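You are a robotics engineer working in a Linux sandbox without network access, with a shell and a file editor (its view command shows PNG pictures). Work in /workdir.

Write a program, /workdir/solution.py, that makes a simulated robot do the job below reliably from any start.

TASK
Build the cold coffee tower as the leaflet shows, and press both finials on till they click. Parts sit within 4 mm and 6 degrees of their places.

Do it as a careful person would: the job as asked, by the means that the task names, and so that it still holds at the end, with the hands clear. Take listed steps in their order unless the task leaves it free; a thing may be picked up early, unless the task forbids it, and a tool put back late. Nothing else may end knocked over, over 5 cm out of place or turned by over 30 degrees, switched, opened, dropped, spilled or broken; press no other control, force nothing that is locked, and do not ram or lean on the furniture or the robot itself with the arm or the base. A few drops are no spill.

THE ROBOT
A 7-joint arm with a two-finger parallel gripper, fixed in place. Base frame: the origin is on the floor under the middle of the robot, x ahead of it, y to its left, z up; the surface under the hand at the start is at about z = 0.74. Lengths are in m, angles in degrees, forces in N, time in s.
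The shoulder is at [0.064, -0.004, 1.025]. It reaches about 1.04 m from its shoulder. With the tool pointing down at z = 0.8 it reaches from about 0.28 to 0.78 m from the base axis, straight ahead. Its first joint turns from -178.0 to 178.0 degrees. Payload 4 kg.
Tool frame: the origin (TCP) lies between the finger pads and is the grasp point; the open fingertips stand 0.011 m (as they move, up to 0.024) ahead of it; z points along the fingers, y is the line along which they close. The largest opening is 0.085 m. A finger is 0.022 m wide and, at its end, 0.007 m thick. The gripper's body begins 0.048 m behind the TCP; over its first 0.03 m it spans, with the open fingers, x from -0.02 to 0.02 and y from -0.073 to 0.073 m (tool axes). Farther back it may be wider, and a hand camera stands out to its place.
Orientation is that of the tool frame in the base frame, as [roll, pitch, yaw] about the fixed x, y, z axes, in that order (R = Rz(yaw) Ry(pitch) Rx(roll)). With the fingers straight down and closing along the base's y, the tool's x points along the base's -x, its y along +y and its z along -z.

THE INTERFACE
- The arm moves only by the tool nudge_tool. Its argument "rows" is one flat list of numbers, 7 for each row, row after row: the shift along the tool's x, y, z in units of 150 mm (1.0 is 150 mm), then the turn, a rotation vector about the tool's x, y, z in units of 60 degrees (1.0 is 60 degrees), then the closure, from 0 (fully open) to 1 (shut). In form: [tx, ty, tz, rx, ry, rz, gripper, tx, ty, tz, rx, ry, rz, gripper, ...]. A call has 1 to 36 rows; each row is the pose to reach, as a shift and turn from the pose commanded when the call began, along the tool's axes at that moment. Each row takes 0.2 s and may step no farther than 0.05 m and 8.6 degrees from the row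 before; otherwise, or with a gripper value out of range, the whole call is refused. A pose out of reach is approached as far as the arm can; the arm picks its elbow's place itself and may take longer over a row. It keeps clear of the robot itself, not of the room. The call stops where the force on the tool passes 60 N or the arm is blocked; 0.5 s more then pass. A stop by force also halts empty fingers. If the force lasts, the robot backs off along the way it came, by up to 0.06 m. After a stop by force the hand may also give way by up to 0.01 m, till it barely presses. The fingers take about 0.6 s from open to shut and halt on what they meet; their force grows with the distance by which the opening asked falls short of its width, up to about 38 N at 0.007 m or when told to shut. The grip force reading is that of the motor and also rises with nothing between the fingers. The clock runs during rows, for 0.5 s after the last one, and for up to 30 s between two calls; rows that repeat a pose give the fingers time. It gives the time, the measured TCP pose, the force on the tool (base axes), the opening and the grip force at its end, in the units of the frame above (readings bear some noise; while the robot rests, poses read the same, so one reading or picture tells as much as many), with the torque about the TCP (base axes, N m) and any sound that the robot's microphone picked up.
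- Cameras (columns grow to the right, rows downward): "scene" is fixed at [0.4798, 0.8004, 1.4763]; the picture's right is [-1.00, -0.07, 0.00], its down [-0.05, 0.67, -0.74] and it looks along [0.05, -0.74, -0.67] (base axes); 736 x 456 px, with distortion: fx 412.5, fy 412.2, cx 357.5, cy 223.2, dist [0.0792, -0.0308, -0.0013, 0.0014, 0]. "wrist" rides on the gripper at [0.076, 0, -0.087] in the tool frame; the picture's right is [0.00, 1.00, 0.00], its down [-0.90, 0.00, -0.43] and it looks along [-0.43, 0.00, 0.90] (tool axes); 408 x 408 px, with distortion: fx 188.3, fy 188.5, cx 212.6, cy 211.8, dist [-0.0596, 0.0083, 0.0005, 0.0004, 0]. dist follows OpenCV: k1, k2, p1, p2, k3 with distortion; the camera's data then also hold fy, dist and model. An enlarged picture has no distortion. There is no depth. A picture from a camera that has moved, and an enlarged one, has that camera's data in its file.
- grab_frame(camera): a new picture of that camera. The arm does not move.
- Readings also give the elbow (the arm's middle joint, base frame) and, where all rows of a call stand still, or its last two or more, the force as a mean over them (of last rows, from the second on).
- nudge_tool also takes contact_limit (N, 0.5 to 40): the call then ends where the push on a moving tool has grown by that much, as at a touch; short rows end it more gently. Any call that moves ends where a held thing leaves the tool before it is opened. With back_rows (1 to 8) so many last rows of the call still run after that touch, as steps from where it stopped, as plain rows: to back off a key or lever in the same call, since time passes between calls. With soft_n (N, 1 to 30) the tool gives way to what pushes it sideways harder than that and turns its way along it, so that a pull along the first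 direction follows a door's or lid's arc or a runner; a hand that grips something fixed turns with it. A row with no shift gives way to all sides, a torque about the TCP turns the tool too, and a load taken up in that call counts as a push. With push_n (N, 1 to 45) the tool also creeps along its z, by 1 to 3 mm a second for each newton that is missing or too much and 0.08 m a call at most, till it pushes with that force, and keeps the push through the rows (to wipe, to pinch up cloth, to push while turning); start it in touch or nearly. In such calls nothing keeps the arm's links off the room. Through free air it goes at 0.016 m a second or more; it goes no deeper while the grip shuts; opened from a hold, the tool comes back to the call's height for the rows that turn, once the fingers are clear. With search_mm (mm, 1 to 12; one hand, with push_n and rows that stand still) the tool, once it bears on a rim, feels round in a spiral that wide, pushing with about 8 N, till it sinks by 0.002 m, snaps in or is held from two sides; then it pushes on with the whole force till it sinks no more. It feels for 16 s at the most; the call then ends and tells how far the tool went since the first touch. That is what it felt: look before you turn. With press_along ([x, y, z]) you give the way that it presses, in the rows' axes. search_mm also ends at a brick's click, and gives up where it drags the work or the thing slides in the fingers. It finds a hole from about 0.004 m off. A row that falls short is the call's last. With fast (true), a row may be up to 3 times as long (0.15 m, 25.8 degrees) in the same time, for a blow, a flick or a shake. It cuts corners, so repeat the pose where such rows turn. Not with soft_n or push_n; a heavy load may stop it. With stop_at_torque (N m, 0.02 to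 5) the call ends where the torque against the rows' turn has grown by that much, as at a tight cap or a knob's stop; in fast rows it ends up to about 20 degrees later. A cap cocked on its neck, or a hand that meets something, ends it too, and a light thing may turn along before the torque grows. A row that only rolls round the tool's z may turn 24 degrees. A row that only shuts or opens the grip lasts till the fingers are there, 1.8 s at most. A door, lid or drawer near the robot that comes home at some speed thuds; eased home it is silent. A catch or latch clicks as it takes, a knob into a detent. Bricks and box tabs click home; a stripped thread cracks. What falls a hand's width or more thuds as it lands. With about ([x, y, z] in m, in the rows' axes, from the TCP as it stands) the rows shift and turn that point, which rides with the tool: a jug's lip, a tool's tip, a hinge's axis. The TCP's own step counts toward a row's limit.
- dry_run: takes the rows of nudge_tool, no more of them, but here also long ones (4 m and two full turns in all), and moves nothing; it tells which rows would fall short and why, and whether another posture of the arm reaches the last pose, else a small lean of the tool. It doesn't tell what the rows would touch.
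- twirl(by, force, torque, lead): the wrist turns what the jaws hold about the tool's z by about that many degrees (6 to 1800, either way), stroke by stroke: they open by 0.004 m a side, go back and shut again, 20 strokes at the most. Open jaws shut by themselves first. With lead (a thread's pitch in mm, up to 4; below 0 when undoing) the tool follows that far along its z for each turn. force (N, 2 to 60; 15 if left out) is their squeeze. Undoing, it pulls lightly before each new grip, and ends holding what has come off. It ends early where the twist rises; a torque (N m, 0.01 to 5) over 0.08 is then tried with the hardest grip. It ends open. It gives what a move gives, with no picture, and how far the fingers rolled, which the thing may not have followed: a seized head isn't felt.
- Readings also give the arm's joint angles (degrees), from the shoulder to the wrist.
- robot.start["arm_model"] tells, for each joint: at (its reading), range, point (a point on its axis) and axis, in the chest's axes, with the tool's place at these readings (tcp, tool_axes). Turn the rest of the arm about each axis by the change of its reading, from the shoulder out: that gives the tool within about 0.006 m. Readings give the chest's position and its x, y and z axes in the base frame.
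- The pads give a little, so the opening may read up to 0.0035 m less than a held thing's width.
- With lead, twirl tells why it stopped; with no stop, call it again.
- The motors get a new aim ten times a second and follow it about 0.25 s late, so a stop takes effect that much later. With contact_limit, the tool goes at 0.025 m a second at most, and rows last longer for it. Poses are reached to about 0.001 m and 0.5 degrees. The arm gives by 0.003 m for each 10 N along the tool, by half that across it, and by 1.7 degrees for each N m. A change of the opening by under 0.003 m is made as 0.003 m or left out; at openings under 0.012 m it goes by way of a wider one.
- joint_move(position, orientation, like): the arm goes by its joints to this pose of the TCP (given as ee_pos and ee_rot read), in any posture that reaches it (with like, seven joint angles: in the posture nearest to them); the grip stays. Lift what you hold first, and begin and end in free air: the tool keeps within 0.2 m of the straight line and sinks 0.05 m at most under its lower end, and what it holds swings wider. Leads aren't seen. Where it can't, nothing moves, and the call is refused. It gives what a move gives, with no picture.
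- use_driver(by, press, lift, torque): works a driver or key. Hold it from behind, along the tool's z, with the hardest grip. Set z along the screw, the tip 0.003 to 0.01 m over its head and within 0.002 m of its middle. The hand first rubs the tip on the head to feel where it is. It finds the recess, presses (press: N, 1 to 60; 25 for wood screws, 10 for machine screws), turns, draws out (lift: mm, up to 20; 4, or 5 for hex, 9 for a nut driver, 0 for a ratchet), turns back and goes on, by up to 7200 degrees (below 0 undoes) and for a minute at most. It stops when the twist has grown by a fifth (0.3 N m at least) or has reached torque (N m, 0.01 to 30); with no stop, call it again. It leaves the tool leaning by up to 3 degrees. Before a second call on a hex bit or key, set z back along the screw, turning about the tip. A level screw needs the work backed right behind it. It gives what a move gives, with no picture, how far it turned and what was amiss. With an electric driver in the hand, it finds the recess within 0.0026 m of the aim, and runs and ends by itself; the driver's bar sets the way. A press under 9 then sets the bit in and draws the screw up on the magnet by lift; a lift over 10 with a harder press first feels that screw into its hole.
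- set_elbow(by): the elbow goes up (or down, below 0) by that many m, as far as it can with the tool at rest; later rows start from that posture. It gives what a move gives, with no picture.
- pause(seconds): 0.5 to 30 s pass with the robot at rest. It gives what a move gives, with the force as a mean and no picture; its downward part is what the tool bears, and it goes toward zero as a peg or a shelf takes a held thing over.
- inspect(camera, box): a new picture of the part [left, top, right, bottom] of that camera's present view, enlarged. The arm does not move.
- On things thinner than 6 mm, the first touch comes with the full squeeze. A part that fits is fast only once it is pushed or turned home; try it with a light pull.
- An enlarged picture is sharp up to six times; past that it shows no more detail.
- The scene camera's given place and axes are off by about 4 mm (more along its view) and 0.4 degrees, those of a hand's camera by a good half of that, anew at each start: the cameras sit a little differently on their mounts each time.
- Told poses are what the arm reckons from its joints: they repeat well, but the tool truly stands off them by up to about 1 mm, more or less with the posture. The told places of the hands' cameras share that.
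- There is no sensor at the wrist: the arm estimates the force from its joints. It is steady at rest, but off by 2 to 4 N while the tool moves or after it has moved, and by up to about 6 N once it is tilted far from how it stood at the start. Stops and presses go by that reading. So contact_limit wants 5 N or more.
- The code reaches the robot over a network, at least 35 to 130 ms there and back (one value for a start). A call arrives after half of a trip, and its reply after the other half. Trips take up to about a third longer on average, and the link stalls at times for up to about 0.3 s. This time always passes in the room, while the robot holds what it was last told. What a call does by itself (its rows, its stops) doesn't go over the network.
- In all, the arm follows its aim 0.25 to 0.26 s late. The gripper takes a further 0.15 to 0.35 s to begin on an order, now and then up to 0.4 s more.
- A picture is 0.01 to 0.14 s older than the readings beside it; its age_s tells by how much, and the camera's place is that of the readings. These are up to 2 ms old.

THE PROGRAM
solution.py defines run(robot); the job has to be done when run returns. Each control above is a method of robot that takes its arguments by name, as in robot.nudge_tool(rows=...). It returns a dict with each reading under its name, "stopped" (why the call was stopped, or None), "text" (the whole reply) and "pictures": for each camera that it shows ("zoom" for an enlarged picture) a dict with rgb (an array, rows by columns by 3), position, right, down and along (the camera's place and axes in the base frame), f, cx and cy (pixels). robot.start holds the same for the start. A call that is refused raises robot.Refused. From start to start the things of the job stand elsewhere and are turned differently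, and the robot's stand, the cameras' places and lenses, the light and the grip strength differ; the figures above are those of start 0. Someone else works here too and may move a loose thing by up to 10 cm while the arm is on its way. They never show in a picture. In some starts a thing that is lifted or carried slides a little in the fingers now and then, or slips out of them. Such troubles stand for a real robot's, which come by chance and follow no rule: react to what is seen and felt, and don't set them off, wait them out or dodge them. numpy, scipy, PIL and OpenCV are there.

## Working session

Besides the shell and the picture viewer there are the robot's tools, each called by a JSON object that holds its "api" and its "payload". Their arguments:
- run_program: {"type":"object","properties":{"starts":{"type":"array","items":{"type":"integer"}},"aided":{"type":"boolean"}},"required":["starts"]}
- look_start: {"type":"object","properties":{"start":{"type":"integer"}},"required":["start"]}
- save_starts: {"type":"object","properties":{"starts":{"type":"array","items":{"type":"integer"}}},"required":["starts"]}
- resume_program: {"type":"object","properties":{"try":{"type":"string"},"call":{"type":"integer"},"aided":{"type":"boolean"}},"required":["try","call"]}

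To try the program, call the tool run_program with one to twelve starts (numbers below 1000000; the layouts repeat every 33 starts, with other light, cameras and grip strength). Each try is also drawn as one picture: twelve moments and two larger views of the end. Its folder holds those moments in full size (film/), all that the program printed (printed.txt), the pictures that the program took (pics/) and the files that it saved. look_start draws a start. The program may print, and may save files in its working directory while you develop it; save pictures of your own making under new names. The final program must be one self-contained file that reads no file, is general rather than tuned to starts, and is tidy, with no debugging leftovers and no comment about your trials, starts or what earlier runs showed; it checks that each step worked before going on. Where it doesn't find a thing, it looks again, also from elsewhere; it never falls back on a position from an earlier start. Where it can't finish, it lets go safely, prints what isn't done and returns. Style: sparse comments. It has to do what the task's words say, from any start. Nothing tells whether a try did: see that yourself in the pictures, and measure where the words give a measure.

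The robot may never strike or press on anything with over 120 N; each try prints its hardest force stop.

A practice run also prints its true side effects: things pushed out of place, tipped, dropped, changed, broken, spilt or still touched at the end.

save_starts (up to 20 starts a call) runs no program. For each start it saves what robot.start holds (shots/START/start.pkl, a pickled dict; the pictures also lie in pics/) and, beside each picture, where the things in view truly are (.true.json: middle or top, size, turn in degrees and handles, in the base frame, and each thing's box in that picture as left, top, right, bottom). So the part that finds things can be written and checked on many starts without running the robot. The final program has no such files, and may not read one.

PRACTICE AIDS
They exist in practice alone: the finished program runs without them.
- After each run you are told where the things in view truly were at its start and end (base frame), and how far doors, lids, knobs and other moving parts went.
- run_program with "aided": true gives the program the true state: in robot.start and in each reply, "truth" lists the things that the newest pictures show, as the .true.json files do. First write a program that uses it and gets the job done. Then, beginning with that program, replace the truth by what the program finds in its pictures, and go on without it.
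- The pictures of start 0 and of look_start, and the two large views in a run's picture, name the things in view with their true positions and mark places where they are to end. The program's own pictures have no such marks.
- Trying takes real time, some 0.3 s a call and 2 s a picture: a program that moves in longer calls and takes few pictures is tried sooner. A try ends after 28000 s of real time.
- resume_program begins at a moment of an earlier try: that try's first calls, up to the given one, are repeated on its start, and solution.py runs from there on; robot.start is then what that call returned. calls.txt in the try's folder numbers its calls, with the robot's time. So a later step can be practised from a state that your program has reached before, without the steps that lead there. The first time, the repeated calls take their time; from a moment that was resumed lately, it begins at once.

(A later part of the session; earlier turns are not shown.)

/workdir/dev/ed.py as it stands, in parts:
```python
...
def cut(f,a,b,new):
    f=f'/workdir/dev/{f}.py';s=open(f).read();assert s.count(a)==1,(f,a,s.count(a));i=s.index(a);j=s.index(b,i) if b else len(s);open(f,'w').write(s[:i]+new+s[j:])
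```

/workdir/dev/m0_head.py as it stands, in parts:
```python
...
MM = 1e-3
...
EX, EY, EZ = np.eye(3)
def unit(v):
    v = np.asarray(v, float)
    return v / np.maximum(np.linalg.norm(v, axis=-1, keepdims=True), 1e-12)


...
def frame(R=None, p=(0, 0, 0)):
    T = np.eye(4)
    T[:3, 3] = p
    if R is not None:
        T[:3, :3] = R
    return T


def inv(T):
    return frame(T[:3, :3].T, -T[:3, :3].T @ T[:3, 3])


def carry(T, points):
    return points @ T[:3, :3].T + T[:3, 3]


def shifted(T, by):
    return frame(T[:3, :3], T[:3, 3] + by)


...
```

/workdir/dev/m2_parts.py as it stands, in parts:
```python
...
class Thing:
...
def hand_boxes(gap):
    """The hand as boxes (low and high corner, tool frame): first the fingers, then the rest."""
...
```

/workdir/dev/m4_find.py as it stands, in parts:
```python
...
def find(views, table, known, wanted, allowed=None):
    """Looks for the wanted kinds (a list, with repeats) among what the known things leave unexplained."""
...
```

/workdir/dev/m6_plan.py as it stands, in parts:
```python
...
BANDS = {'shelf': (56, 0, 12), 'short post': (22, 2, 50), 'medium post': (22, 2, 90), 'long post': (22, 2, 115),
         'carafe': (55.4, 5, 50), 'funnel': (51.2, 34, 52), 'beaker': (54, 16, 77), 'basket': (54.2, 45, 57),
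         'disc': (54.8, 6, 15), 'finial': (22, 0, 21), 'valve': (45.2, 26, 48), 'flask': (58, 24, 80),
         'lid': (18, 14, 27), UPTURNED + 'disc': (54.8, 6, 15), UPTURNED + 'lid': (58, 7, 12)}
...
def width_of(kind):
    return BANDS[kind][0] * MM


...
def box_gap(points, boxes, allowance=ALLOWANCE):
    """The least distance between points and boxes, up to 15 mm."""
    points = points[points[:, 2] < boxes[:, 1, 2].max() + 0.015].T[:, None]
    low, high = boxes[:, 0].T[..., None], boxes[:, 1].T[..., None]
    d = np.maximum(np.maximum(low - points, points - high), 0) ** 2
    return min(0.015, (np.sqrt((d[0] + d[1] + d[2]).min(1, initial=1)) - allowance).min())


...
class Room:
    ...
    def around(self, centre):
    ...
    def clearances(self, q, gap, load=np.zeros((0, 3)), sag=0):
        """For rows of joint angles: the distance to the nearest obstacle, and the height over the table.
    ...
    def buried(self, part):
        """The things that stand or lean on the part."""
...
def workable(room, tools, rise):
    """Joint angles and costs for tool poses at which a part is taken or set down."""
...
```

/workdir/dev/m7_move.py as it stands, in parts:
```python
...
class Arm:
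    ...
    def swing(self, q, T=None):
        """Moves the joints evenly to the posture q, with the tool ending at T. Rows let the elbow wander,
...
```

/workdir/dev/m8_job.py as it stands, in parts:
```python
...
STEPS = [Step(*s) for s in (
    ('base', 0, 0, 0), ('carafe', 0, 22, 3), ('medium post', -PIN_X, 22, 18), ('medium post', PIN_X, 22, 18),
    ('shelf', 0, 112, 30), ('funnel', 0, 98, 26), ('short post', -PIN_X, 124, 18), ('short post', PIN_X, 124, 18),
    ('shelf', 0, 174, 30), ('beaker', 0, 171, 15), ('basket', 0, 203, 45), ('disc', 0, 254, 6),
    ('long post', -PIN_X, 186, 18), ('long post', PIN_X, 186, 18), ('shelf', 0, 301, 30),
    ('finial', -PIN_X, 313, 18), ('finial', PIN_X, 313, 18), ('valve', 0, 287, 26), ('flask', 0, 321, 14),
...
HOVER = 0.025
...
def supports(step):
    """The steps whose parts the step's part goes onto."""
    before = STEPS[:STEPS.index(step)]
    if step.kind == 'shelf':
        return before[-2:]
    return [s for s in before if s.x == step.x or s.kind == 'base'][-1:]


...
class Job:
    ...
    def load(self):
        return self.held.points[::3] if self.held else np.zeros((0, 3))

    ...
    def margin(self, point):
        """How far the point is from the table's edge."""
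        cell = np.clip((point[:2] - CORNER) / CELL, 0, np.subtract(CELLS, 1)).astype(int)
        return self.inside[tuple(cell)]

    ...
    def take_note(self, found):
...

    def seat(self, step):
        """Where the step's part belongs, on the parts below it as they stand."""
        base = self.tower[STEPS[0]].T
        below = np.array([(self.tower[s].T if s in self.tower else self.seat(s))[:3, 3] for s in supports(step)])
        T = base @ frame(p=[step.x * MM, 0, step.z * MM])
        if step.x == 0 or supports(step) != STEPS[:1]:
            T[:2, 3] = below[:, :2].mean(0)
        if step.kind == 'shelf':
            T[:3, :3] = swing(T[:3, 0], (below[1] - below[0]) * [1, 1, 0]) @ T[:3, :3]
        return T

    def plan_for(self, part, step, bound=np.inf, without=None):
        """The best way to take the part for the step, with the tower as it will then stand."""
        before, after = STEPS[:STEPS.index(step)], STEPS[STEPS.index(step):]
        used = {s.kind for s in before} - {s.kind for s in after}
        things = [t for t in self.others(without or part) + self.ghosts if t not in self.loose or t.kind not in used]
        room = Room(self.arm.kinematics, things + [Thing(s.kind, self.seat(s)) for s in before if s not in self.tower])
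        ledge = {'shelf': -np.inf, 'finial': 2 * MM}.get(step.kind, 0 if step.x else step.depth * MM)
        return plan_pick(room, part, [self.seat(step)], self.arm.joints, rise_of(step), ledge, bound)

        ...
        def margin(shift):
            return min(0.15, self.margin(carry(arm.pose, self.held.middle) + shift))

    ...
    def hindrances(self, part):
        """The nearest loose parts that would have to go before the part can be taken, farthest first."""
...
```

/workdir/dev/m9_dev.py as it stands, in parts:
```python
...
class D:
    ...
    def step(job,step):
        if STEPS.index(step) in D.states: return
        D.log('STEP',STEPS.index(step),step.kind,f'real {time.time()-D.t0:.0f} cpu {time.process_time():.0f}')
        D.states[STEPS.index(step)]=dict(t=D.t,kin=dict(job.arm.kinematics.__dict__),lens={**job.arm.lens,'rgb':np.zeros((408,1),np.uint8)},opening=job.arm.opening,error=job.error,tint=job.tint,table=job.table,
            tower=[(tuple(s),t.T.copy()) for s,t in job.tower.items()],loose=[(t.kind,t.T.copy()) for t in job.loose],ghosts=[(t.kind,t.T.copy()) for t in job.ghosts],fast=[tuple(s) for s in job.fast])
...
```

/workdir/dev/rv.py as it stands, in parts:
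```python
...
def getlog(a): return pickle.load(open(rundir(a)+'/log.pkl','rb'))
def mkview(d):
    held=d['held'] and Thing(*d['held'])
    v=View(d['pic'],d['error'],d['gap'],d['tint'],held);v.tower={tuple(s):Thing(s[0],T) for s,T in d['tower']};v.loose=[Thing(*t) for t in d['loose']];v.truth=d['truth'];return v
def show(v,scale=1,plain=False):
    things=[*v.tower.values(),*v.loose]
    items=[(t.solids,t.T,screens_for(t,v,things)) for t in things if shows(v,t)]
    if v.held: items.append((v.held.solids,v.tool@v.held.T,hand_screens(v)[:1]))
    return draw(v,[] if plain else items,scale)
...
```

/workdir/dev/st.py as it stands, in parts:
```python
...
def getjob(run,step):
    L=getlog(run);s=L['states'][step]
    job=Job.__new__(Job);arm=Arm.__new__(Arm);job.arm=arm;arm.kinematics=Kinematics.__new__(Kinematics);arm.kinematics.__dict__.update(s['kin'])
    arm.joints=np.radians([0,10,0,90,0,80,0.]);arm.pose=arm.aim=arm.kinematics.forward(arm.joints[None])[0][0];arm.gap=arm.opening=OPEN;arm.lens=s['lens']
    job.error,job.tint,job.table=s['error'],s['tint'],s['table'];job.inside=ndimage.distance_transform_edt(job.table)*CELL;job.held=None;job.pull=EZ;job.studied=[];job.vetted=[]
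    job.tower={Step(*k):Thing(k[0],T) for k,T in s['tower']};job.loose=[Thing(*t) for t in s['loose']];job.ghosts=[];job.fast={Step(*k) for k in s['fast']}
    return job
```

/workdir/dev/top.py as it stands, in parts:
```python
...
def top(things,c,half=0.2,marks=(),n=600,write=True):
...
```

```bash
cd /workdir; cat dev/m9_dev.py dev/sum.sh dev/drift.py dev/st.py dev/res.py dev/ed.py dev/build.py; python3 dev/drift.py 025
```

```text
import pickle, time, traceback, base64, zlib
NAME={'tower base':'base','tower shelf':'shelf','small carafe':'carafe','china funnel':'funnel','amber beaker':'beaker','grounds basket':'basket','spreader disc':'disc','drip valve':'valve','water flask':'flask','flask lid':'lid'}
class D:
    f=None;t=0;calls=0;views=[];things=[];stats=[];states={};last=None;t0=time.time();known=set()
    def log(*a,quiet=False):
        s=f'{D.t:.0f} '+' '.join(str(x) for x in a).replace('np.float64','').replace('np.float32','').replace('  ',' ').replace('  ',' ')
        if D.f is None: D.f=open('log.txt','w');D.g=open('calls_log.txt','w')
        if not quiet: D.f.write(s+'\n');D.f.flush()
        D.g.write(s+'\n');D.g.flush()
    def reading(r):
        D.t=r['time'];D.last=r
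        extra=[l for l in r['text'].split('\n') if l.split(':')[0] not in('time','ee_pos','ee_rot','ft_force','wrist_torque','finger_gap','grasp_force','joint angles','elbow','chest position','chest axes')]
        extra=[l for l in extra if not l.startswith(('joints allow','mean force'))]
        if extra:
            s=' | '.join(extra)[:300]
            D.log('   text:',s,quiet=not any(w in s for w in('sound','heard','click','thud','left','reach','block','short','crack','lean')) or s.endswith('row 1'))
    def sent(a,goal,o):
        D.calls+=1
        if 'like' in o and np.abs(np.degrees(a.joints)-o['like']).max()>6 and not a.stopped: D.log('POSTURE',np.round(o['like']),np.degrees(a.joints).round())
        D.log(f'    call {len(o.get("rows",()))//7} rows',o.get('contact_limit',''),'err',D.tw(inv(goal)@a.pose),'F',a.force,'gap',a.gap,'q',np.degrees(a.joints).round(),a.pose[:3,3].round(3),quiet=True)
    def truth(r):
        t=r.get('truth');D.things=(t.get('things') if isinstance(t,dict) else t) or []
    def view(v,job):
        D.views.append(dict(t=D.t,pic=dict(rgb=v.rgb,f=v.f,cx=v.c[0]+.5,cy=v.c[1]+.5,position=v.told[:3,3],right=v.told[:3,0],down=v.told[:3,1],along=v.told[:3,2]),error=job.error,gap=v.gap,tint=v.tint,
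            held=v.held and (v.held.kind,v.held.T.copy()),tower=[(tuple(s),t.T.copy()) for s,t in job.tower.items()],loose=[(t.kind,t.T.copy()) for t in job.loose],truth=D.things))
        D.log('   view',len(D.views)-1,quiet=True)
    def stat(thing,gain,miss,count):
        if count>40: D.stats.append((len(D.views)-1,thing.kind,gain/count,miss,count))
    def tw(x):
        x=untwist(x) if np.ndim(x)==2 else x
        return '('+' '.join(f'{v:.1f}' for v in np.r_[x[:3]*1e3,np.degrees(x[3:])])+')'
    def off(thing):
        c=[t for t in D.things if NAME.get(t['name'],t['name'])==thing.kind]
        if not c: return f'v{len(D.views)-1}'
        mid=lambda t:np.array(t['centre'])-carry(thing.T,EZ*t['size'][2]/2)
        t=min(c,key=lambda t:np.linalg.norm(mid(t)))
        return f"v{len(D.views)-1} true{D.tw(mid(t))} tilt {t['tilt']}/{thing.tilt:.0f}"
    def step(job,step):
        if STEPS.index(step) in D.states: return
        D.log('STEP',STEPS.index(step),step.kind,f'real {time.time()-D.t0:.0f} cpu {time.process_time():.0f}')
        D.states[STEPS.index(step)]=dict(t=D.t,kin=dict(job.arm.kinematics.__dict__),lens={**job.arm.lens,'rgb':np.zeros((408,1),np.uint8)},opening=job.arm.opening,error=job.error,tint=job.tint,table=job.table,
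            tower=[(tuple(s),t.T.copy()) for s,t in job.tower.items()],loose=[(t.kind,t.T.copy()) for t in job.loose],ghosts=[(t.kind,t.T.copy()) for t in job.ghosts],fast=[tuple(s) for s in job.fast])
    def restore(s,robot):
        class R: start={**robot.start,'pictures':{'wrist':s['lens']},'arm_model':dict(at=[0]*7,range=[[0,0]]*7,point=np.zeros((7,3)),axis=np.ones((7,3)))}
        job=Job(R);job.arm.robot=robot;job.arm.kinematics.__dict__.update(s['kin']);job.arm.opening=s['opening'];job.error,job.tint,job.table=s['error'],s['tint'],s['table'];job.inside=ndimage.distance_transform_edt(job.table)*CELL
        job.tower={Step(*k):Thing(k[0],T) for k,T in s['tower']};job.loose=[Thing(*t) for t in s['loose']];job.ghosts=[Thing(*t) for t in s['ghosts']];job.fast={Step(*k) for k in s['fast']}
        job.vetted=list(job.loose);return job
    def run(robot):
        np.set_printoptions(suppress=True,linewidth=200);job=None
        try:
            if STATE:
                job=D.restore(pickle.loads(zlib.decompress(base64.b64decode(STATE))),robot)
            else: job=Job(robot)
            try: job.build()
            except (Stuck,Trouble) as e: D.log('STUCK',e);print('STUCK',e)
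            job.stand_clear()
            D.log('END',len(job.tower),len(job.fast),f'real {time.time()-D.t0:.0f} cpu {time.process_time():.0f}')
        except Exception:
            D.log(traceback.format_exc());print(traceback.format_exc()[-600:])
        pickle.dump(dict(views=D.views,stats=D.stats,states=D.states,table=job.table),open('log.pkl','wb'))
STATE=None
SKIP_PRESS=False
for d in runs/$1_start*; do echo "== ${d#*_start} $(grep -E '^[0-9]+ END' $d/log.txt)"; grep -E "TROUBLE|text|STUCK|Trace|Error|False|moved|absent|search" $d/log.txt | grep -v "heard: snap$" | grep -v "TROUBLE.*left the tool" | sed 's/; the commanded pose is now the measured one//' | cut -c1-150 | uniq -f1 | head -${2:-12}; done
# offsets (mm, along/across the base; tilt) of the centre parts from the base's middle at the end
import sys,glob,pickle,numpy as np
N=['small carafe','china funnel','amber beaker','grounds basket','spreader disc','drip valve','water flask','flask lid']
print(N)
for f in sorted(sum((glob.glob(f'/workdir/runs/{a}_*/log.pkl') for a in sys.argv[1:]),[])):
    L=pickle.load(open(f,'rb'));T={}
    for v in L['views']:
        for t in v['truth']: T[t['name']]=t
    if 'tower base' not in T: continue
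    b=T['tower base'];a=np.radians(b['turn'] if 'turn' in b else b['yaw']);R=np.array([[np.cos(a),np.sin(a)],[-np.sin(a),np.cos(a)]]);out=[]
    for n in N:
        if n in T:
            d=R@(np.array(T[n]['centre'])-b['centre'])[:2]*1e3
            out.append(f"{d[0]:4.1f},{d[1]:4.1f}/{T[n]['tilt']:.0f}" if np.abs(d).max()<12 else '     -     ')
    print(f.split('/')[-2][9:].ljust(4),' | '.join(out))
exec(open('/workdir/dev/rv.py').read())
np.set_printoptions(suppress=True,linewidth=200,precision=3)
def getjob(run,step):
    L=getlog(run);s=L['states'][step]
    job=Job.__new__(Job);arm=Arm.__new__(Arm);job.arm=arm;arm.kinematics=Kinematics.__new__(Kinematics);arm.kinematics.__dict__.update(s['kin'])
    arm.joints=np.radians([0,10,0,90,0,80,0.]);arm.pose=arm.aim=arm.kinematics.forward(arm.joints[None])[0][0];arm.gap=arm.opening=OPEN;arm.lens=s['lens']
    job.error,job.tint,job.table=s['error'],s['tint'],s['table'];job.inside=ndimage.distance_transform_edt(job.table)*CELL;job.held=None;job.pull=EZ;job.studied=[];job.vetted=[]
    job.tower={Step(*k):Thing(k[0],T) for k,T in s['tower']};job.loose=[Thing(*t) for t in s['loose']];job.ghosts=[];job.fast={Step(*k) for k in s['fast']}
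    return job
# python3 dev/res.py RUN STEP [build args]: builds solution.py that goes on from the logged state; prints the call to resume from
import sys,pickle,zlib,base64,subprocess
run,step=sys.argv[1],int(sys.argv[2])
s=pickle.load(open(f'/workdir/runs/{run}/log.pkl','rb'))['states'][step]
subprocess.run(['python3','/workdir/dev/build.py']+sys.argv[3:])
open('/workdir/solution.py','a').write(f'STATE={base64.b64encode(zlib.compress(pickle.dumps(s)))!r}\n')
print('call',[l.split()[0] for l in open(f'/workdir/runs/{run}/calls.txt') if float(l.split()[1])<=s['t']+.01][-1],s['t'])
def sub(f,a,b):
    f=f'/workdir/dev/{f}.py';s=open(f).read();assert s.count(a)==1,(f,a,s.count(a));open(f,'w').write(s.replace(a,b))
def cut(f,a,b,new):
    f=f'/workdir/dev/{f}.py';s=open(f).read();assert s.count(a)==1,(f,a,s.count(a));i=s.index(a);j=s.index(b,i) if b else len(s);open(f,'w').write(s[:i]+new+s[j:])
import sys,re
mods='m0_head m1_solids m2_parts m4_colour m3_fit m5_arm m4_find m6_plan m7_move m8_job'.split()
s='\n\n\n'.join(open(f'/workdir/dev/{m}.py').read().strip('\n') for m in mods)+'\n'
if 'final' in sys.argv: s=re.sub(r'(?m)^((?:    )*) (?=self)',r'\1',''.join(l for l in s.splitlines(True) if not l.rstrip().endswith('#D')))
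else:
    s+='\n\n'+open('/workdir/dev/m9_dev.py').read()
    for a in sys.argv[1:]:
        if a.isupper(): s+=f'{a}=True\n'
        if a.startswith('stop='): s+=f'STEPS[{a[5:]}:]=[]\n'
open('/workdir/solution.py','w').write(s);compile(s,'solution.py','exec');print(len(s.splitlines()),'lines')
['small carafe', 'china funnel', 'amber beaker', 'grounds basket', 'spreader disc', 'drip valve', 'water flask', 'flask lid']
100   0.1,-1.0/0 | -1.1, 0.9/0 | -0.1, 1.0/0 | -1.1, 1.9/0 | -1.2, 2.9/0 |      -     
101  -1.0,-1.0/0 | -2.0,-0.9/0 |  0.0, 0.0/0 | -1.0,-1.0/0 | -1.0,-1.0/0 |  0.0, 0.0/0
102  -2.0,-0.2/0 | -1.0,-0.1/0 |  0.0, 0.0/0 | -1.0,-0.1/0 | -1.0,-0.1/0 | -0.9,-1.1/0
103  -1.0,-0.2/0 | -0.2, 1.0/0 | -1.4, 1.7/0 | -1.4, 1.7/0 | -1.4, 1.7/0 |  0.0, 0.0/0
104  -1.0,-1.0/0 | -0.0,-1.0/0 |  1.0,-0.0/0 |  1.0,-1.0/0 |  0.9,-2.0/0 |  1.0,-0.0/0
105   0.0, 1.0/0 |  1.0,-0.0/0 |      -      |      -      |      -      |      -     
106  -1.0, 1.0/0 |  1.0, 1.0/0 |  2.0, 1.0/0 |  3.0, 1.0/0 |  4.0, 1.0/0 |      -     
107  -1.0, 0.1/0 |  0.9,-1.1/0 | -1.2,-1.9/0 | -1.3,-2.9/0 | -1.3,-2.9/0 | -0.2,-2.0/0
108   1.0,-1.0/0 |  1.0, 1.0/0 |  1.0, 1.0/0 |  1.0, 2.0/0 |  1.0, 1.0/0 |  1.0, 2.0/0
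109   0.0, 0.0/0 |  1.1, 1.9/0 |  1.1, 1.9/0 |  1.2, 2.9/0 |  2.2, 2.9/0 |  0.1, 2.0/0
110   1.0,-1.0/0 |  0.0, 2.0/0 |  0.0, 1.0/0 |  0.0, 2.0/0 |  0.0, 2.0/0 |  0.0, 1.0/0
111  -0.1,-2.0/0 |  1.0,-0.0/0 |  0.0, 0.0/0 |  1.0,-0.0/0 |  2.0,-0.1/0 |  1.0,-0.0/0
```

```bash
cd /workdir/dev; cat > /tmp/e1.py <<'EOF'
from ed import *
cut('m8_job','    def seat(self, step):','    def plan_for(','''    def seat(self, step):
        """Where the step's part belongs: on the parts below it as they stand, and as near plumb as its play allows."""
        T = self.tower[STEPS[0]].T @ frame(p=[step.x * MM, 0, step.z * MM])
        if supports(step) != STEPS[:1]:
            below = np.array([(self.tower[s].T if s in self.tower else self.seat(s))[:3, 3] for s in supports(step)])
            off = below[:, :2].mean(0) - T[:2, 3]
            play = (0.25 if step.x or step.kind == 'shelf' else 0.8) * MM
            T[:2, 3] += off * (1 - play / max(np.linalg.norm(off), play))
            if step.kind == 'shelf':
                T[:3, :3] = swing(T[:3, 0], (below[1] - below[0]) * [1, 1, 0]) @ T[:3, :3]
        return T

''')
EOF
PYTHONPATH=. python3 /tmp/e1.py; cd ..; cat dev/rv.py dev/top.py; grep -n "" runs/025_start105/log.txt | tail -40 | cut -c1-170
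```

```text
exec(open('/workdir/dev/off.py').read()); exec(load('m0_head','m1_solids','m2_parts','m4_colour','m3_fit','m5_arm','data','m4_find','m6_plan','m7_move','m8_job','m9_dev').replace('D.reading(reading)','pass'))
def rundir(a): return glob.glob(f'/workdir/runs/{a}')[0] if '_' in a else sorted(glob.glob(f'/workdir/runs/*_start{a}'))[-1]
def getlog(a): return pickle.load(open(rundir(a)+'/log.pkl','rb'))
def mkview(d):
    held=d['held'] and Thing(*d['held'])
    v=View(d['pic'],d['error'],d['gap'],d['tint'],held);v.tower={tuple(s):Thing(s[0],T) for s,T in d['tower']};v.loose=[Thing(*t) for t in d['loose']];v.truth=d['truth'];return v
def show(v,scale=1,plain=False):
    things=[*v.tower.values(),*v.loose]
    items=[(t.solids,t.T,screens_for(t,v,things)) for t in things if shows(v,t)]
    if v.held: items.append((v.held.solids,v.tool@v.held.T,hand_screens(v)[:1]))
    return draw(v,[] if plain else items,scale)
if __name__=='__main__' and sys.argv[0].endswith('rv.py'):
    L=getlog(sys.argv[1]);ims=[];sc=float(os.environ.get('S',1))
    for a in sys.argv[2:]:
        im=show(mkview(L['views'][int(a.rstrip('p'))]),sc,a.endswith('p'));cv2.putText(im,a,(3,16),0,.6,(0,0,255),2);ims.append(im)
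    sheet(ims,min(len(ims),int(os.environ.get('C',4))))
# top(job, centre, half) -> pics/a.png plan view
def top(things,c,half=0.2,marks=(),n=600,write=True):
    im=np.full((n,n,3),255,np.uint8)
    for t in sorted(things,key=lambda t:t.points[:,2].max()):
        p=carry(t.T,cloud(t.kind));p=p[np.argsort(p[:,2])]
        u=np.c_[-(p[:,1]-c[1]),-(p[:,0]-c[0])]/half*n/2+n/2
        for (x,y),z in zip(u,p[:,2]):
            if 0<=x<n and 0<=y<n: h=min(1,(z-TABLE)/0.1);cv2.circle(im,(int(x),int(y)),1,(int(255*(1-h)),120,int(255*h)),-1)
        m=t.middle;cv2.putText(im,t.kind,(int(-(m[1]-c[1])/half*n/2+n/2),int(-(m[0]-c[0])/half*n/2+n/2)),0,.4,(0,0,0),1)
    for m in marks: cv2.circle(im,(int(-(m[1]-c[1])/half*n/2+n/2),int(-(m[0]-c[0])/half*n/2+n/2)),2,(0,160,0),-1)
    if write: cv2.imwrite('/workdir/pics/a.png',im)
    return im
78:303 TROUBLE no way to take the short post
79:303  seek ['short post'] [ 0.691 -0.127 0.76 ] 0.16
80:315  found short post [ 0.691 -0.127 0.751] 90 0.45 3.12 0.44 1036
81:315  seek ['short post'] [ 0.691 -0.127 0.751] 0.06288261171537356
82:321  found short post [ 0.692 -0.127 0.75 ] 89 0.48 3.27 0.47 7142
83:321 TROUBLE no way to take the short post
84:321  seek ['short post'] [ 0.692 -0.127 0.76 ] 0.16
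85:332  found short post [ 0.691 -0.127 0.751] 91 0.43 3.17 0.4 1032
86:332  seek ['short post'] [ 0.691 -0.127 0.751] 0.06288261171537356
87:338  found short post [ 0.692 -0.127 0.75 ] 89 0.44 3.27 0.46 7110
88:338 TROUBLE no way to take the short post
89:338  seek ['short post'] [ 0.692 -0.127 0.76 ] 0.16
90:350  found short post [ 0.691 -0.127 0.751] 90 0.44 3.15 0.43 1034
91:350  seek ['short post'] [ 0.691 -0.127 0.751] 0.06288261171537356
92:356  found short post [ 0.692 -0.127 0.75 ] 89 0.46 3.29 0.47 7275
93:356 TROUBLE no way to take the short post
94:356  seek ['short post'] [ 0.692 -0.127 0.76 ] 0.16
95:368  found short post [ 0.691 -0.127 0.751] 90 0.45 3.19 0.42 1031
96:368  seek ['short post'] [ 0.691 -0.127 0.751] 0.06288261171537356
97:374  found short post [ 0.692 -0.127 0.751] 89 0.51 3.26 0.47 7289
98:374 TROUBLE no way to take the short post
99:374  seek ['short post'] [ 0.692 -0.127 0.76 ] 0.16
100:386  found short post [ 0.691 -0.127 0.75 ] 90 0.45 3.11 0.43 1028
101:386  seek ['short post'] [ 0.691 -0.127 0.751] 0.06288261171537356
102:392  found short post [ 0.691 -0.127 0.75 ] 89 0.35 3.31 0.49 7267
103:392 TROUBLE no way to take the short post
104:392  seek ['short post'] [ 0.691 -0.127 0.76 ] 0.16
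105:404  found short post [ 0.692 -0.127 0.751] 90 0.34 3.0 0.46 1031
106:404  seek ['short post'] [ 0.692 -0.127 0.751] 0.06288261171537356
107:410  found short post [ 0.692 -0.127 0.75 ] 89 0.39 3.25 0.47 7220
108:410 TROUBLE no way to take the short post
109:410  seek ['short post'] [ 0.692 -0.127 0.76 ] 0.16
110:421  found short post [ 0.691 -0.127 0.751] 90 0.44 3.17 0.42 1024
111:421  seek ['short post'] [ 0.691 -0.127 0.751] 0.06288261171537356
112:427  found short post [ 0.692 -0.126 0.749] 90 0.54 3.31 0.44 6944
113:427 TROUBLE no way to take the short post
114:427  seek ['short post'] [ 0.692 -0.126 0.76 ] 0.16
115:438  found short post [ 0.691 -0.127 0.751] 90 0.44 3.13 0.47 1044
116:438 STUCK the short post failed too often
117:438 END 7 0 real 880 cpu 126
```

```bash
cd /workdir; cat dev/t_stress.py; cat dev/t_job.py
```

```text
# offline: a part that has slipped lands near its pick place in a random rest; can the step still be done?  args: seeds
import sys;args=sys.argv[1:];sys.argv=['x']
exec(open('/workdir/dev/t_job.py').read());exec(open('/workdir/dev/top.py').read())
runs=[r.split('/')[-2] for r in sorted(glob.glob('/workdir/runs/02[14-9]_*/log.pkl')+glob.glob('/workdir/runs/018_*/log.pkl'))]
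ALL={**RESTS,'disc':(0,180),'lid':(0,143),'shelf':(0,)} if len(args)>3 or 1 else 0
_rf=Job.roll_free
def rf(s,part):
    before=s.arm.t;ok=_rf(s,part);out.append(f'roll {ok}')
    return ok
def snd(s,poses,**o):
    if o.get('contact_limit')==20: g=s.job.ghosts[-1];g.T=shifted(g.T,(poses[-1]-poses[0])[:3,3]/2)
    Fake.send(s,poses,**o)
class F2(Fake): send=snd
J.roll_free=rf
def stdy(s,p):
    if UPTURNED in p.kind and p.tilt<100: s.loose.remove(p);p=Thing(p.name,p.T);s.loose.append(p)
    s.studied.append(p)
J.study=stdy
def case(seed):
    rng=np.random.default_rng(seed)
    while 1:
        run=runs[rng.integers(len(runs))];k=int(rng.integers(1,20))
        try: job=getjob(run,k)
        except KeyError: continue
        step=STEPS[k];parts=[t for t in job.loose if t.kind==step.kind]
        if parts and len(job.tower)==k: break
    part=parts[rng.integers(len(parts))]
    job.loose=[t for t in job.loose if t.kind!=step.kind]+([] if step.kind!='shelf' else [])
    tilt=rng.choice([t for t in ALL[step.kind] if t] or [0]);obst=cKDTree(np.vstack([carry(t.T,cloud(t.kind)) for t in job.things if t.kind!='leaflet']+[t.points for t in job.things]))
    while 1:
        xy=part.middle[:2]+rng.normal(size=2)*0.06
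        new=Thing(step.kind,frame(turn(EZ,rng.uniform(0,360)),np.r_[xy,TABLE])@resting(step.kind,tilt))
        if job.margin(new.middle)>.012 and obst.query(new.points)[0].min()>2.2*MM and footing('finial',90,xy[None],job.things)[0]==TABLE: break
    job.take_note([new]);new=job.loose[-1];job.arm=F2(job.arm.kinematics,job.arm.joints,job.arm.lens);job.__class__=J;job.arm.job=job;job.tower_in_doubt=False
    return job,run,k,new,tilt,obst.query(new.points)[0].min()
if __name__=='__main__' and args:
  for seed in range(int(args[0]),int(args[1]),int(args[2]) if len(args)>2 else 1):
    out=[];t0=time.time();job,run,k,new,tilt,gap=case(seed);step=STEPS[k];m=new.middle
    so=sys.stdout;sys.stdout=open('/dev/null','w')
    for n in range(7):
        try:
            job.empty_hand()
            if job.ghosts: job.search()
            job.advance(step)
        except Trouble as e: out.append(str(e))
        if step in job.tower or time.time()-t0>150: break
    sys.stdout=so
    print(seed,'ok  ' if step in job.tower else 'FAIL',run,k,step.kind,tilt,m[:2].round(2),f'gap {gap*1e3:.0f} cpu {time.time()-t0:.0f}','; '.join(dict.fromkeys(out)),flush=True)
# offline: runs the job's planning with an ideal arm and no vision, from the surveyed layouts (or RUN:step)
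exec(open('/workdir/dev/st.py').read())
class Fake(Arm):
    def __init__(s,K,q,lens): s.kinematics,s.joints,s.lens=K,q,lens;s.pose=s.aim=K.forward(q[None])[0][0];s.gap=s.opening=OPEN;s.stopped=None;s.clicked=False;s.force=0;s.t=0;s.worst=(1,);s.n=0
    def check(s,qs):
        c=s.job.room().arm_clearance(*s.kinematics.forward(qs)[1::-1]).min();s.worst=min(s.worst,(round(c,3),len(s.job.tower)))
    def send(s,poses,**o):
        qs=[]
        for P in poses: q,ok=s.kinematics.solve(P[None],s.joints);s.joints=q[0];qs.append(q[0])
        s.check(np.array(qs));s.pose=s.aim=poses[-1] if ok[0] else s.kinematics.forward(q)[0][0];s.t+=.2*len(poses)+.6
        s.gap=s.opening if s.opening else s.grabbed;s.clicked=True
    def call(s,c,goal,like,**o):
        q=np.radians(like);s.check(np.linspace(s.joints,q,20));s.t+=.7+np.degrees(abs(q-s.joints).max())/20;s.joints=q;s.pose=s.aim=goal;s.n+=1
    class robot: joint_move=None
class J(Job):
    def look(s,box): return None
    def drop_absent(s,v): return False
    def relocate(s,part,*a): s.arm.grabbed=width_of(part.kind)
    def fit_grip(s,v): pass
    def fit_tower(s,*a): return 1
    def confirm(s,*a): return True
    def check_tower(s): pass
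    def study(s,p): s.studied.append(p);s.view_anew(p.middle,.05,[])
    def search(s): s.loose+=s.ghosts;s.ghosts=[]
def log(*a,quiet=False):
    if a[0] in('TROUBLE',' moved early') or os.environ.get('V') and not quiet: out.append(' '.join(map(str,a)))
D.log=log;D.step=lambda *a:0
_pd=Job.put_down
def pd(s,g): out.append(f'down {s.held.kind}@{len(s.tower)}');_pd(s,g)
J.put_down=pd
if sys.argv[0].endswith('t_job.py'):
  for n in sys.argv[1:]:
    out=[];t0=time.time()
    if ':' in n: job=getjob(n.split(':')[0],int(n.split(':')[1]));job.arm=Fake(job.arm.kinematics,job.arm.joints,job.arm.lens)
    else:
        job=getjob('016_start6',1);st,lg=survey(int(n));job.arm=Fake(Kinematics(st),np.radians(lg[-1][2]['joint angles']),job.arm.lens)
        job.table=pickle.load(open(f'dev/found/table{n}.pkl','rb')) if os.path.exists(f'dev/found/table{n}.pkl') else job.table
        job.inside=ndimage.distance_transform_edt(job.table)*CELL;job.loose,job.tower=[],{};job.take_note([Thing(*f[:2]) for f in pickle.load(open(f'dev/found/found{n}.pkl','rb'))])
    job.__class__=J;job.arm.job=job;job.tower_in_doubt=False
    so=sys.stdout;sys.stdout=open('/dev/null','w')
    try: job.build()
    except Stuck as e: out.append(f'STUCK {e}')
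    sys.stdout=so
    print(n,f'cpu {time.time()-t0:.0f} sim {job.arm.t:.0f} jm {job.arm.n} arm',*job.arm.worst,'; '.join(dict.fromkeys(out)) if not os.environ.get('V') else '\n'.join(out),flush=True)
```

```bash
cd /workdir; export OMP_NUM_THREADS=1 OPENBLAS_NUM_THREADS=1; cat > /tmp/d1.py <<'EOF'
exec(open('/workdir/dev/t_job.py').read());exec(open('/workdir/dev/top.py').read())
job=getjob('025_start105',7);L=getlog('025_start105');v=L['views'][-1]
job.loose=[Thing(*t) for t in v['loose']]
v=[v for v in L['views'] if any(t[0]=='short post' for t in v['loose'])][-1]
part=[Thing(*t) for t in v['loose'] if t[0]=='short post'][0];job.loose.append(part)
print(part.T,[ (t.kind,t.middle) for t in job.loose if t.kind=='leaflet'],job.margin(part.middle))
top(job.things,part.middle,0.25)
room=job.room(part)
print(room.tree.query(part.points)[0].min())
a=cv2.imread('/workdir/pics/a.png');b=show(mkview(L['views'][-3]),1);b=cv2.resize(b,(600,600));cv2.imwrite('/workdir/pics/a.png',np.hstack([a,b]))
EOF
python3 /tmp/d1.py
```

```text
[[ 1.    -0.028  0.     0.641]
 [ 0.028  1.    -0.     0.351]
 [-0.     0.     1.     0.74 ]
 [ 0.     0.     0.     1.   ]] [('leaflet', array([ 0.772, -0.162,  0.871]))] 0.19
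0.051562380389834704
```

View /workdir/pics/a.png

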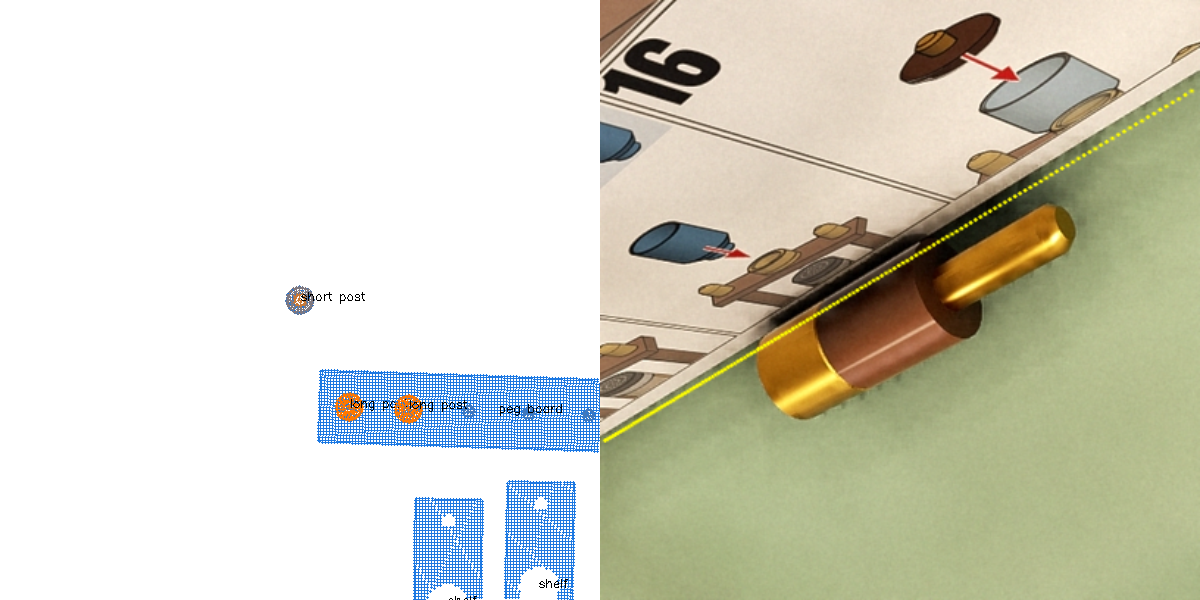

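```bash
cd /workdir; export OMP_NUM_THREADS=1 OPENBLAS_NUM_THREADS=1; cat > /tmp/d1.py <<'EOF'
exec(open('/workdir/dev/t_job.py').read());exec(open('/workdir/dev/top.py').read())
job=getjob('025_start105',7);L=getlog('025_start105');v=L['views'][-1]
job.loose=[Thing(*t) for t in v['loose']]
vs=[mkview(v) for v in L['views'][-4:-2]]
f=find(vs,job.table,job.things,['short post']);job.take_note(f);part=job.loose[-1]
pickle.dump(part.T,open('/tmp/p105.pkl','wb'))
lf=[t for t in job.loose if t.kind=='leaflet'][0]
print(part.T,lf.T,lf.tilt,job.margin(part.middle))
print([t for t in v['truth'] if 'leaf' in t['name'] or 'stand' in t['name']])
top(job.things,part.middle,0.25)
room=job.room(part)
print(room.tree.query(part.points)[0].min())
a=cv2.imread('/workdir/pics/a.png');b=show(mkview(L['views'][-2]),1);b=cv2.resize(b,(600,600));cv2.imwrite('/workdir/pics/a.png',np.hstack([a,b]))
EOF
python3 /tmp/d1.py; ls shots | head -40; python3 -c "
import json;d=json.load(open([__import__('glob').glob('/workdir/shots/6/*scene*.true.json')+__import__('glob').glob('/workdir/shots/6/pics/*scene*.true.json')][0][0]));print([t for t in (d['things'] if isinstance(d,dict) else d) if 'leaf' in t['name']])"
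```

```text
[[ 0.986  0.057 -0.156  0.698]
 [-0.156 -0.002 -0.988 -0.087]
 [-0.056  0.998  0.007  0.751]
 [ 0.     0.     0.     1.   ]] [[-0.154  0.503 -0.851  0.697]
 [-0.988 -0.076  0.134 -0.151]
 [ 0.002  0.861  0.508  0.744]
 [ 0.     0.     0.     1.   ]] 59.4481624213283 0.245
[]
0.001142911497944484
0
1
10
11
12
13
14
15
16
17
18
19
2
20
21
22
23
24
25
26
27
28
29
3
30
31
32
4
5
6
7
8
9
[]
```

View /workdir/pics/a.png

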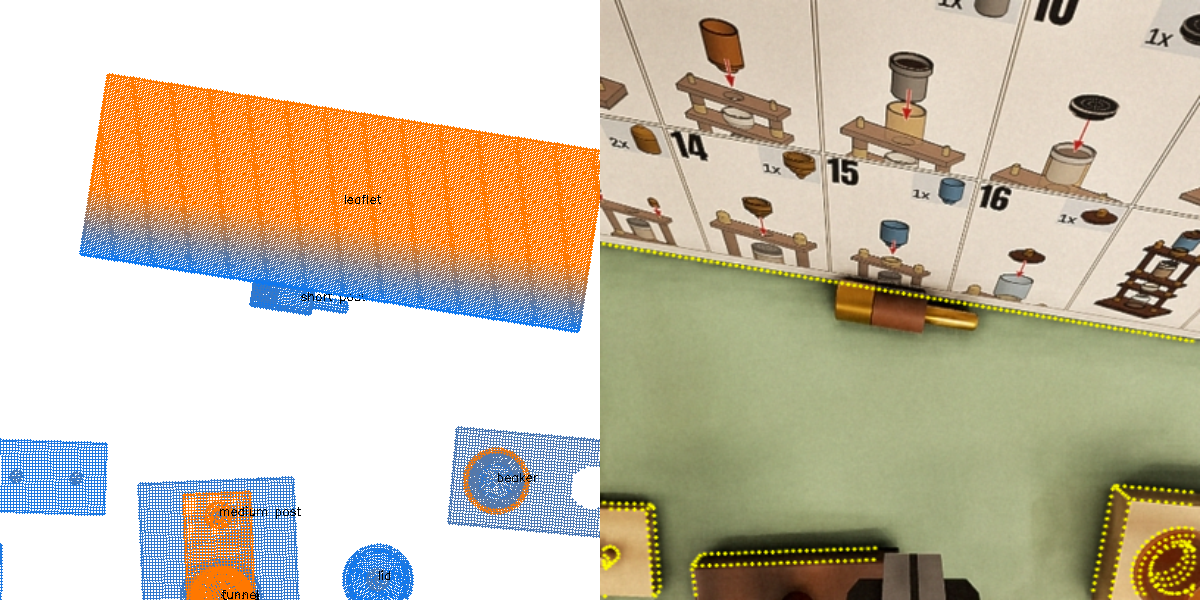

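```bash
cd /workdir; export OMP_NUM_THREADS=1 OPENBLAS_NUM_THREADS=1; cat > /tmp/d1.py <<'EOF'
exec(open('/workdir/dev/t_job.py').read());exec(open('/workdir/dev/top.py').read())
job=getjob('025_start105',7);L=getlog('025_start105');v=L['views'][-1]
job.loose=[Thing(*t) for t in v['loose']];part=Thing('short post',pickle.load(open('/tmp/p105.pkl','rb')));job.loose.append(part)
room=job.room(part);print('buried',[t.kind for t in room.buried(part)],'hind',[t.kind for t in job.hindrances(part)])
across = unit(np.cross(part.T[:3, 2], EZ))
for u in (across,-across): print(u,room.tree.query(part.points + u * 0.015)[0].min())
way=across if across[0]<0 else -across
on_part = frame(p=[0, 0, np.mean(BANDS[part.kind][1:]) * MM])
for ahead in np.array([-6, -2, 2]) * MM:
    lift = way * ahead + EZ * (width_of(part.kind) / 2 + hand_boxes(0)[0, 1, 2])
    poses = np.array([frame(np.c_[x, np.cross(-EZ, x), -EZ], (part.T @ on_part)[:3, 3] + lift) for x in (way, -way)])
    q, cost = workable(room, poses, HOVER);stroke = way * 2 * (7 * MM - ahead)
    print(ahead,cost,np.degrees(q).round(),[[box_gap(carry(inv(shifted(poses[i], stroke * t)), room.around(part.middle)), hand_boxes(0)) for t in (0,1)] for i in (0,1)],room.clearances(q,0)[0])
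EOF
python3 /tmp/d1.py; cat dev/m5_arm.py
```

```text
buried [] hind []
[-0.988  0.156  0.   ] 0.015057573662077136
[ 0.988 -0.156 -0.   ] 0.0010265977278917473
-0.006 [inf  0.] [[  -5.   61.   12.   55.  -11.   65. -171.]
 [ -10.   60.    0.   55.   -0.   64.    1.]] [[np.float64(0.0023601956984242224), 0.015], [np.float64(-0.004), np.float64(-0.0006004555918979883)]] [0.002 0.001]
-0.002 [inf  0.] [[  -5.   60.   12.   57.  -11.   64. -171.]
 [ -10.   60.    0.   57.   -0.   64.    1.]] [[np.float64(0.005542486102098228), 0.015], [np.float64(-0.004), np.float64(-0.0024032793534547008)]] [0.006 0.004]
0.002 [inf  0.] [[  -5.   59.   12.   58.  -11.   63. -171.]
 [ -10.   59.    0.   58.   -0.   63.    1.]] [[np.float64(0.008945797709712152), 0.015], [np.float64(-0.004), np.float64(-0.004)]] [0.01  0.003]
# ---------------------------------------------------------------- the arm

MOUNT = frame(np.c_[EY, [-0.9026, 0, -0.4305], [-0.4305, 0, 0.9026]], [0.0755, 0, -0.0867])
OPEN = 0.085


def reading_pose(reading):
    return frame(Rotation.from_euler('xyz', reading['ee_rot'], degrees=True).as_matrix(), reading['ee_pos'])


def roll_pitch_yaw(T):
    yaw = np.arctan2(T[1, 0], T[0, 0])
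    R = turn(EZ, -np.degrees(yaw)) @ T[:3, :3]
    return np.degrees([np.arctan2(-R[1, 2], R[1, 1]), np.arctan2(-R[2, 0], R[0, 0]), yaw]).tolist()


class Kinematics:
    def __init__(self, start):
        model, chest = start['arm_model'], np.array(start['chest axes'])
        self.q0, self.limits = np.radians(model['at']), np.radians(model['range'])
        self.points = np.array(model['point']) @ chest + start['chest position']
        self.axes = unit(np.array(model['axis']) @ chest)
        self.T0 = reading_pose(start)
        self.K = np.array([np.cross(np.eye(3), a) for a in self.axes])

    def forward(self, q):
        """Tool poses, joint places and joint axes for rows of joint angles."""
        T = np.tile(np.eye(4), (len(q), 1, 1))
        places, axes = np.empty((2, len(q), 7, 3))
        for i, K in enumerate(self.K):
            R = T[:, :3, :3]
            places[:, i], axes[:, i] = R @ self.points[i] + T[:, :3, 3], R @ self.axes[i]
            d = (q[:, i] - self.q0[i])[:, None, None]
            T[:, :3, :3] = R @ (np.eye(3) + np.sin(d) * K + (1 - np.cos(d)) * (K @ K))
            T[:, :3, 3] = places[:, i] - T[:, :3, :3] @ self.points[i]
        return T @ self.T0, places, axes

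    def solve(self, goals, seed=None):
        """Elbow-up joint angles for a stack of tool poses, and whether each is reached."""
        if seed is None:
            q = np.tile(np.radians([0, 30, 0, 80, 0, 60, 0]), (len(goals), 1))
            wrist = goals[:, :3, 3] - 0.3 * goals[:, :3, 2]
            q[:, 0] = np.arctan2(wrist[:, 1], wrist[:, 0] - self.points[0, 0])
            D = np.swapaxes(self.forward(q)[0], 1, 2) @ goals
            q[:, 6] = -np.arctan2(D[:, 1, 0] - D[:, 0, 1], D[:, 0, 0] + D[:, 1, 1])
        else:
            q = np.broadcast_to(seed, (len(goals), 7)).copy()
        low, high = (self.limits + np.radians([4, -4])).T
        low[[3, 5]] = np.radians([12, 10])
        for i in range(24 if seed is None else 14):
            T, places, axes = self.forward(q)
            spin = Rotation.from_matrix(goals[:, :3, :3] @ np.swapaxes(T[:, :3, :3], 1, 2)).as_rotvec()
            error = np.hstack([goals[:, :3, 3] - T[:, :3, 3], 0.3 * spin])
            if seed is not None and np.abs(error).max() < 0.1 * MM:
                break
            J = np.concatenate([np.cross(axes, T[:, None, :3, 3] - places), 0.3 * axes], 2)
            Jt = np.swapaxes(J, 1, 2)
            pull = -0.3 * (seed is None and i < 16) * q * [0, 0, 1, 0, 0.1, 0, 0]
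            rest = error[..., None] - Jt @ pull[..., None]
            dq = pull + (J @ np.linalg.solve(Jt @ J + 3e-4 * np.eye(6), rest))[..., 0]
            q = q + dq / np.maximum(1, np.abs(dq).max(1, keepdims=True) / 0.4)
            if seed is None and i < 16:
                q[:, 6] = (q[:, 6] + np.pi) % (2 * np.pi) - np.pi
            q = np.clip(q, low, high)
        return q, np.linalg.norm(error, axis=1) < 1.5 * MM


def spaced(poses, step=0.045, turn_step=7.0):
    """Rows along a chain of poses, without its first, that speed up and slow down gently."""
    places, turns = np.array(poses)[:, :3, 3], Rotation.from_matrix(np.array(poses)[:, :3, :3])
    effort = np.maximum(np.linalg.norm(np.diff(places, axis=0), axis=1) / step,
                        np.degrees((turns[:-1].inv() * turns[1:]).magnitude()) / turn_step)
    s = np.r_[0, np.cumsum(effort + 1e-6)]
    paces = np.array([0.3])
    while paces.sum() < s[-1]:
        i = np.arange(1, len(paces) + 2)
        paces = np.minimum(1, 0.3 * np.minimum(i, i[::-1]))
    t = np.minimum(np.cumsum(paces) / paces.sum(), 1) * s[-1]
    return [frame(R, p) for R, p in zip(Slerp(s, turns)(t).as_matrix(), np.transpose([np.interp(t, s, c) for c in places.T]))]


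def gaze(eye, direction, heading):
    """The tool pose at which the camera looks from eye along direction, past the fingers."""
    z = unit(direction)
    x = unit(np.cross(z, heading))
    return frame(np.c_[x, np.cross(z, x), z] @ turn(EX, -16.5), eye) @ inv(MOUNT)
```

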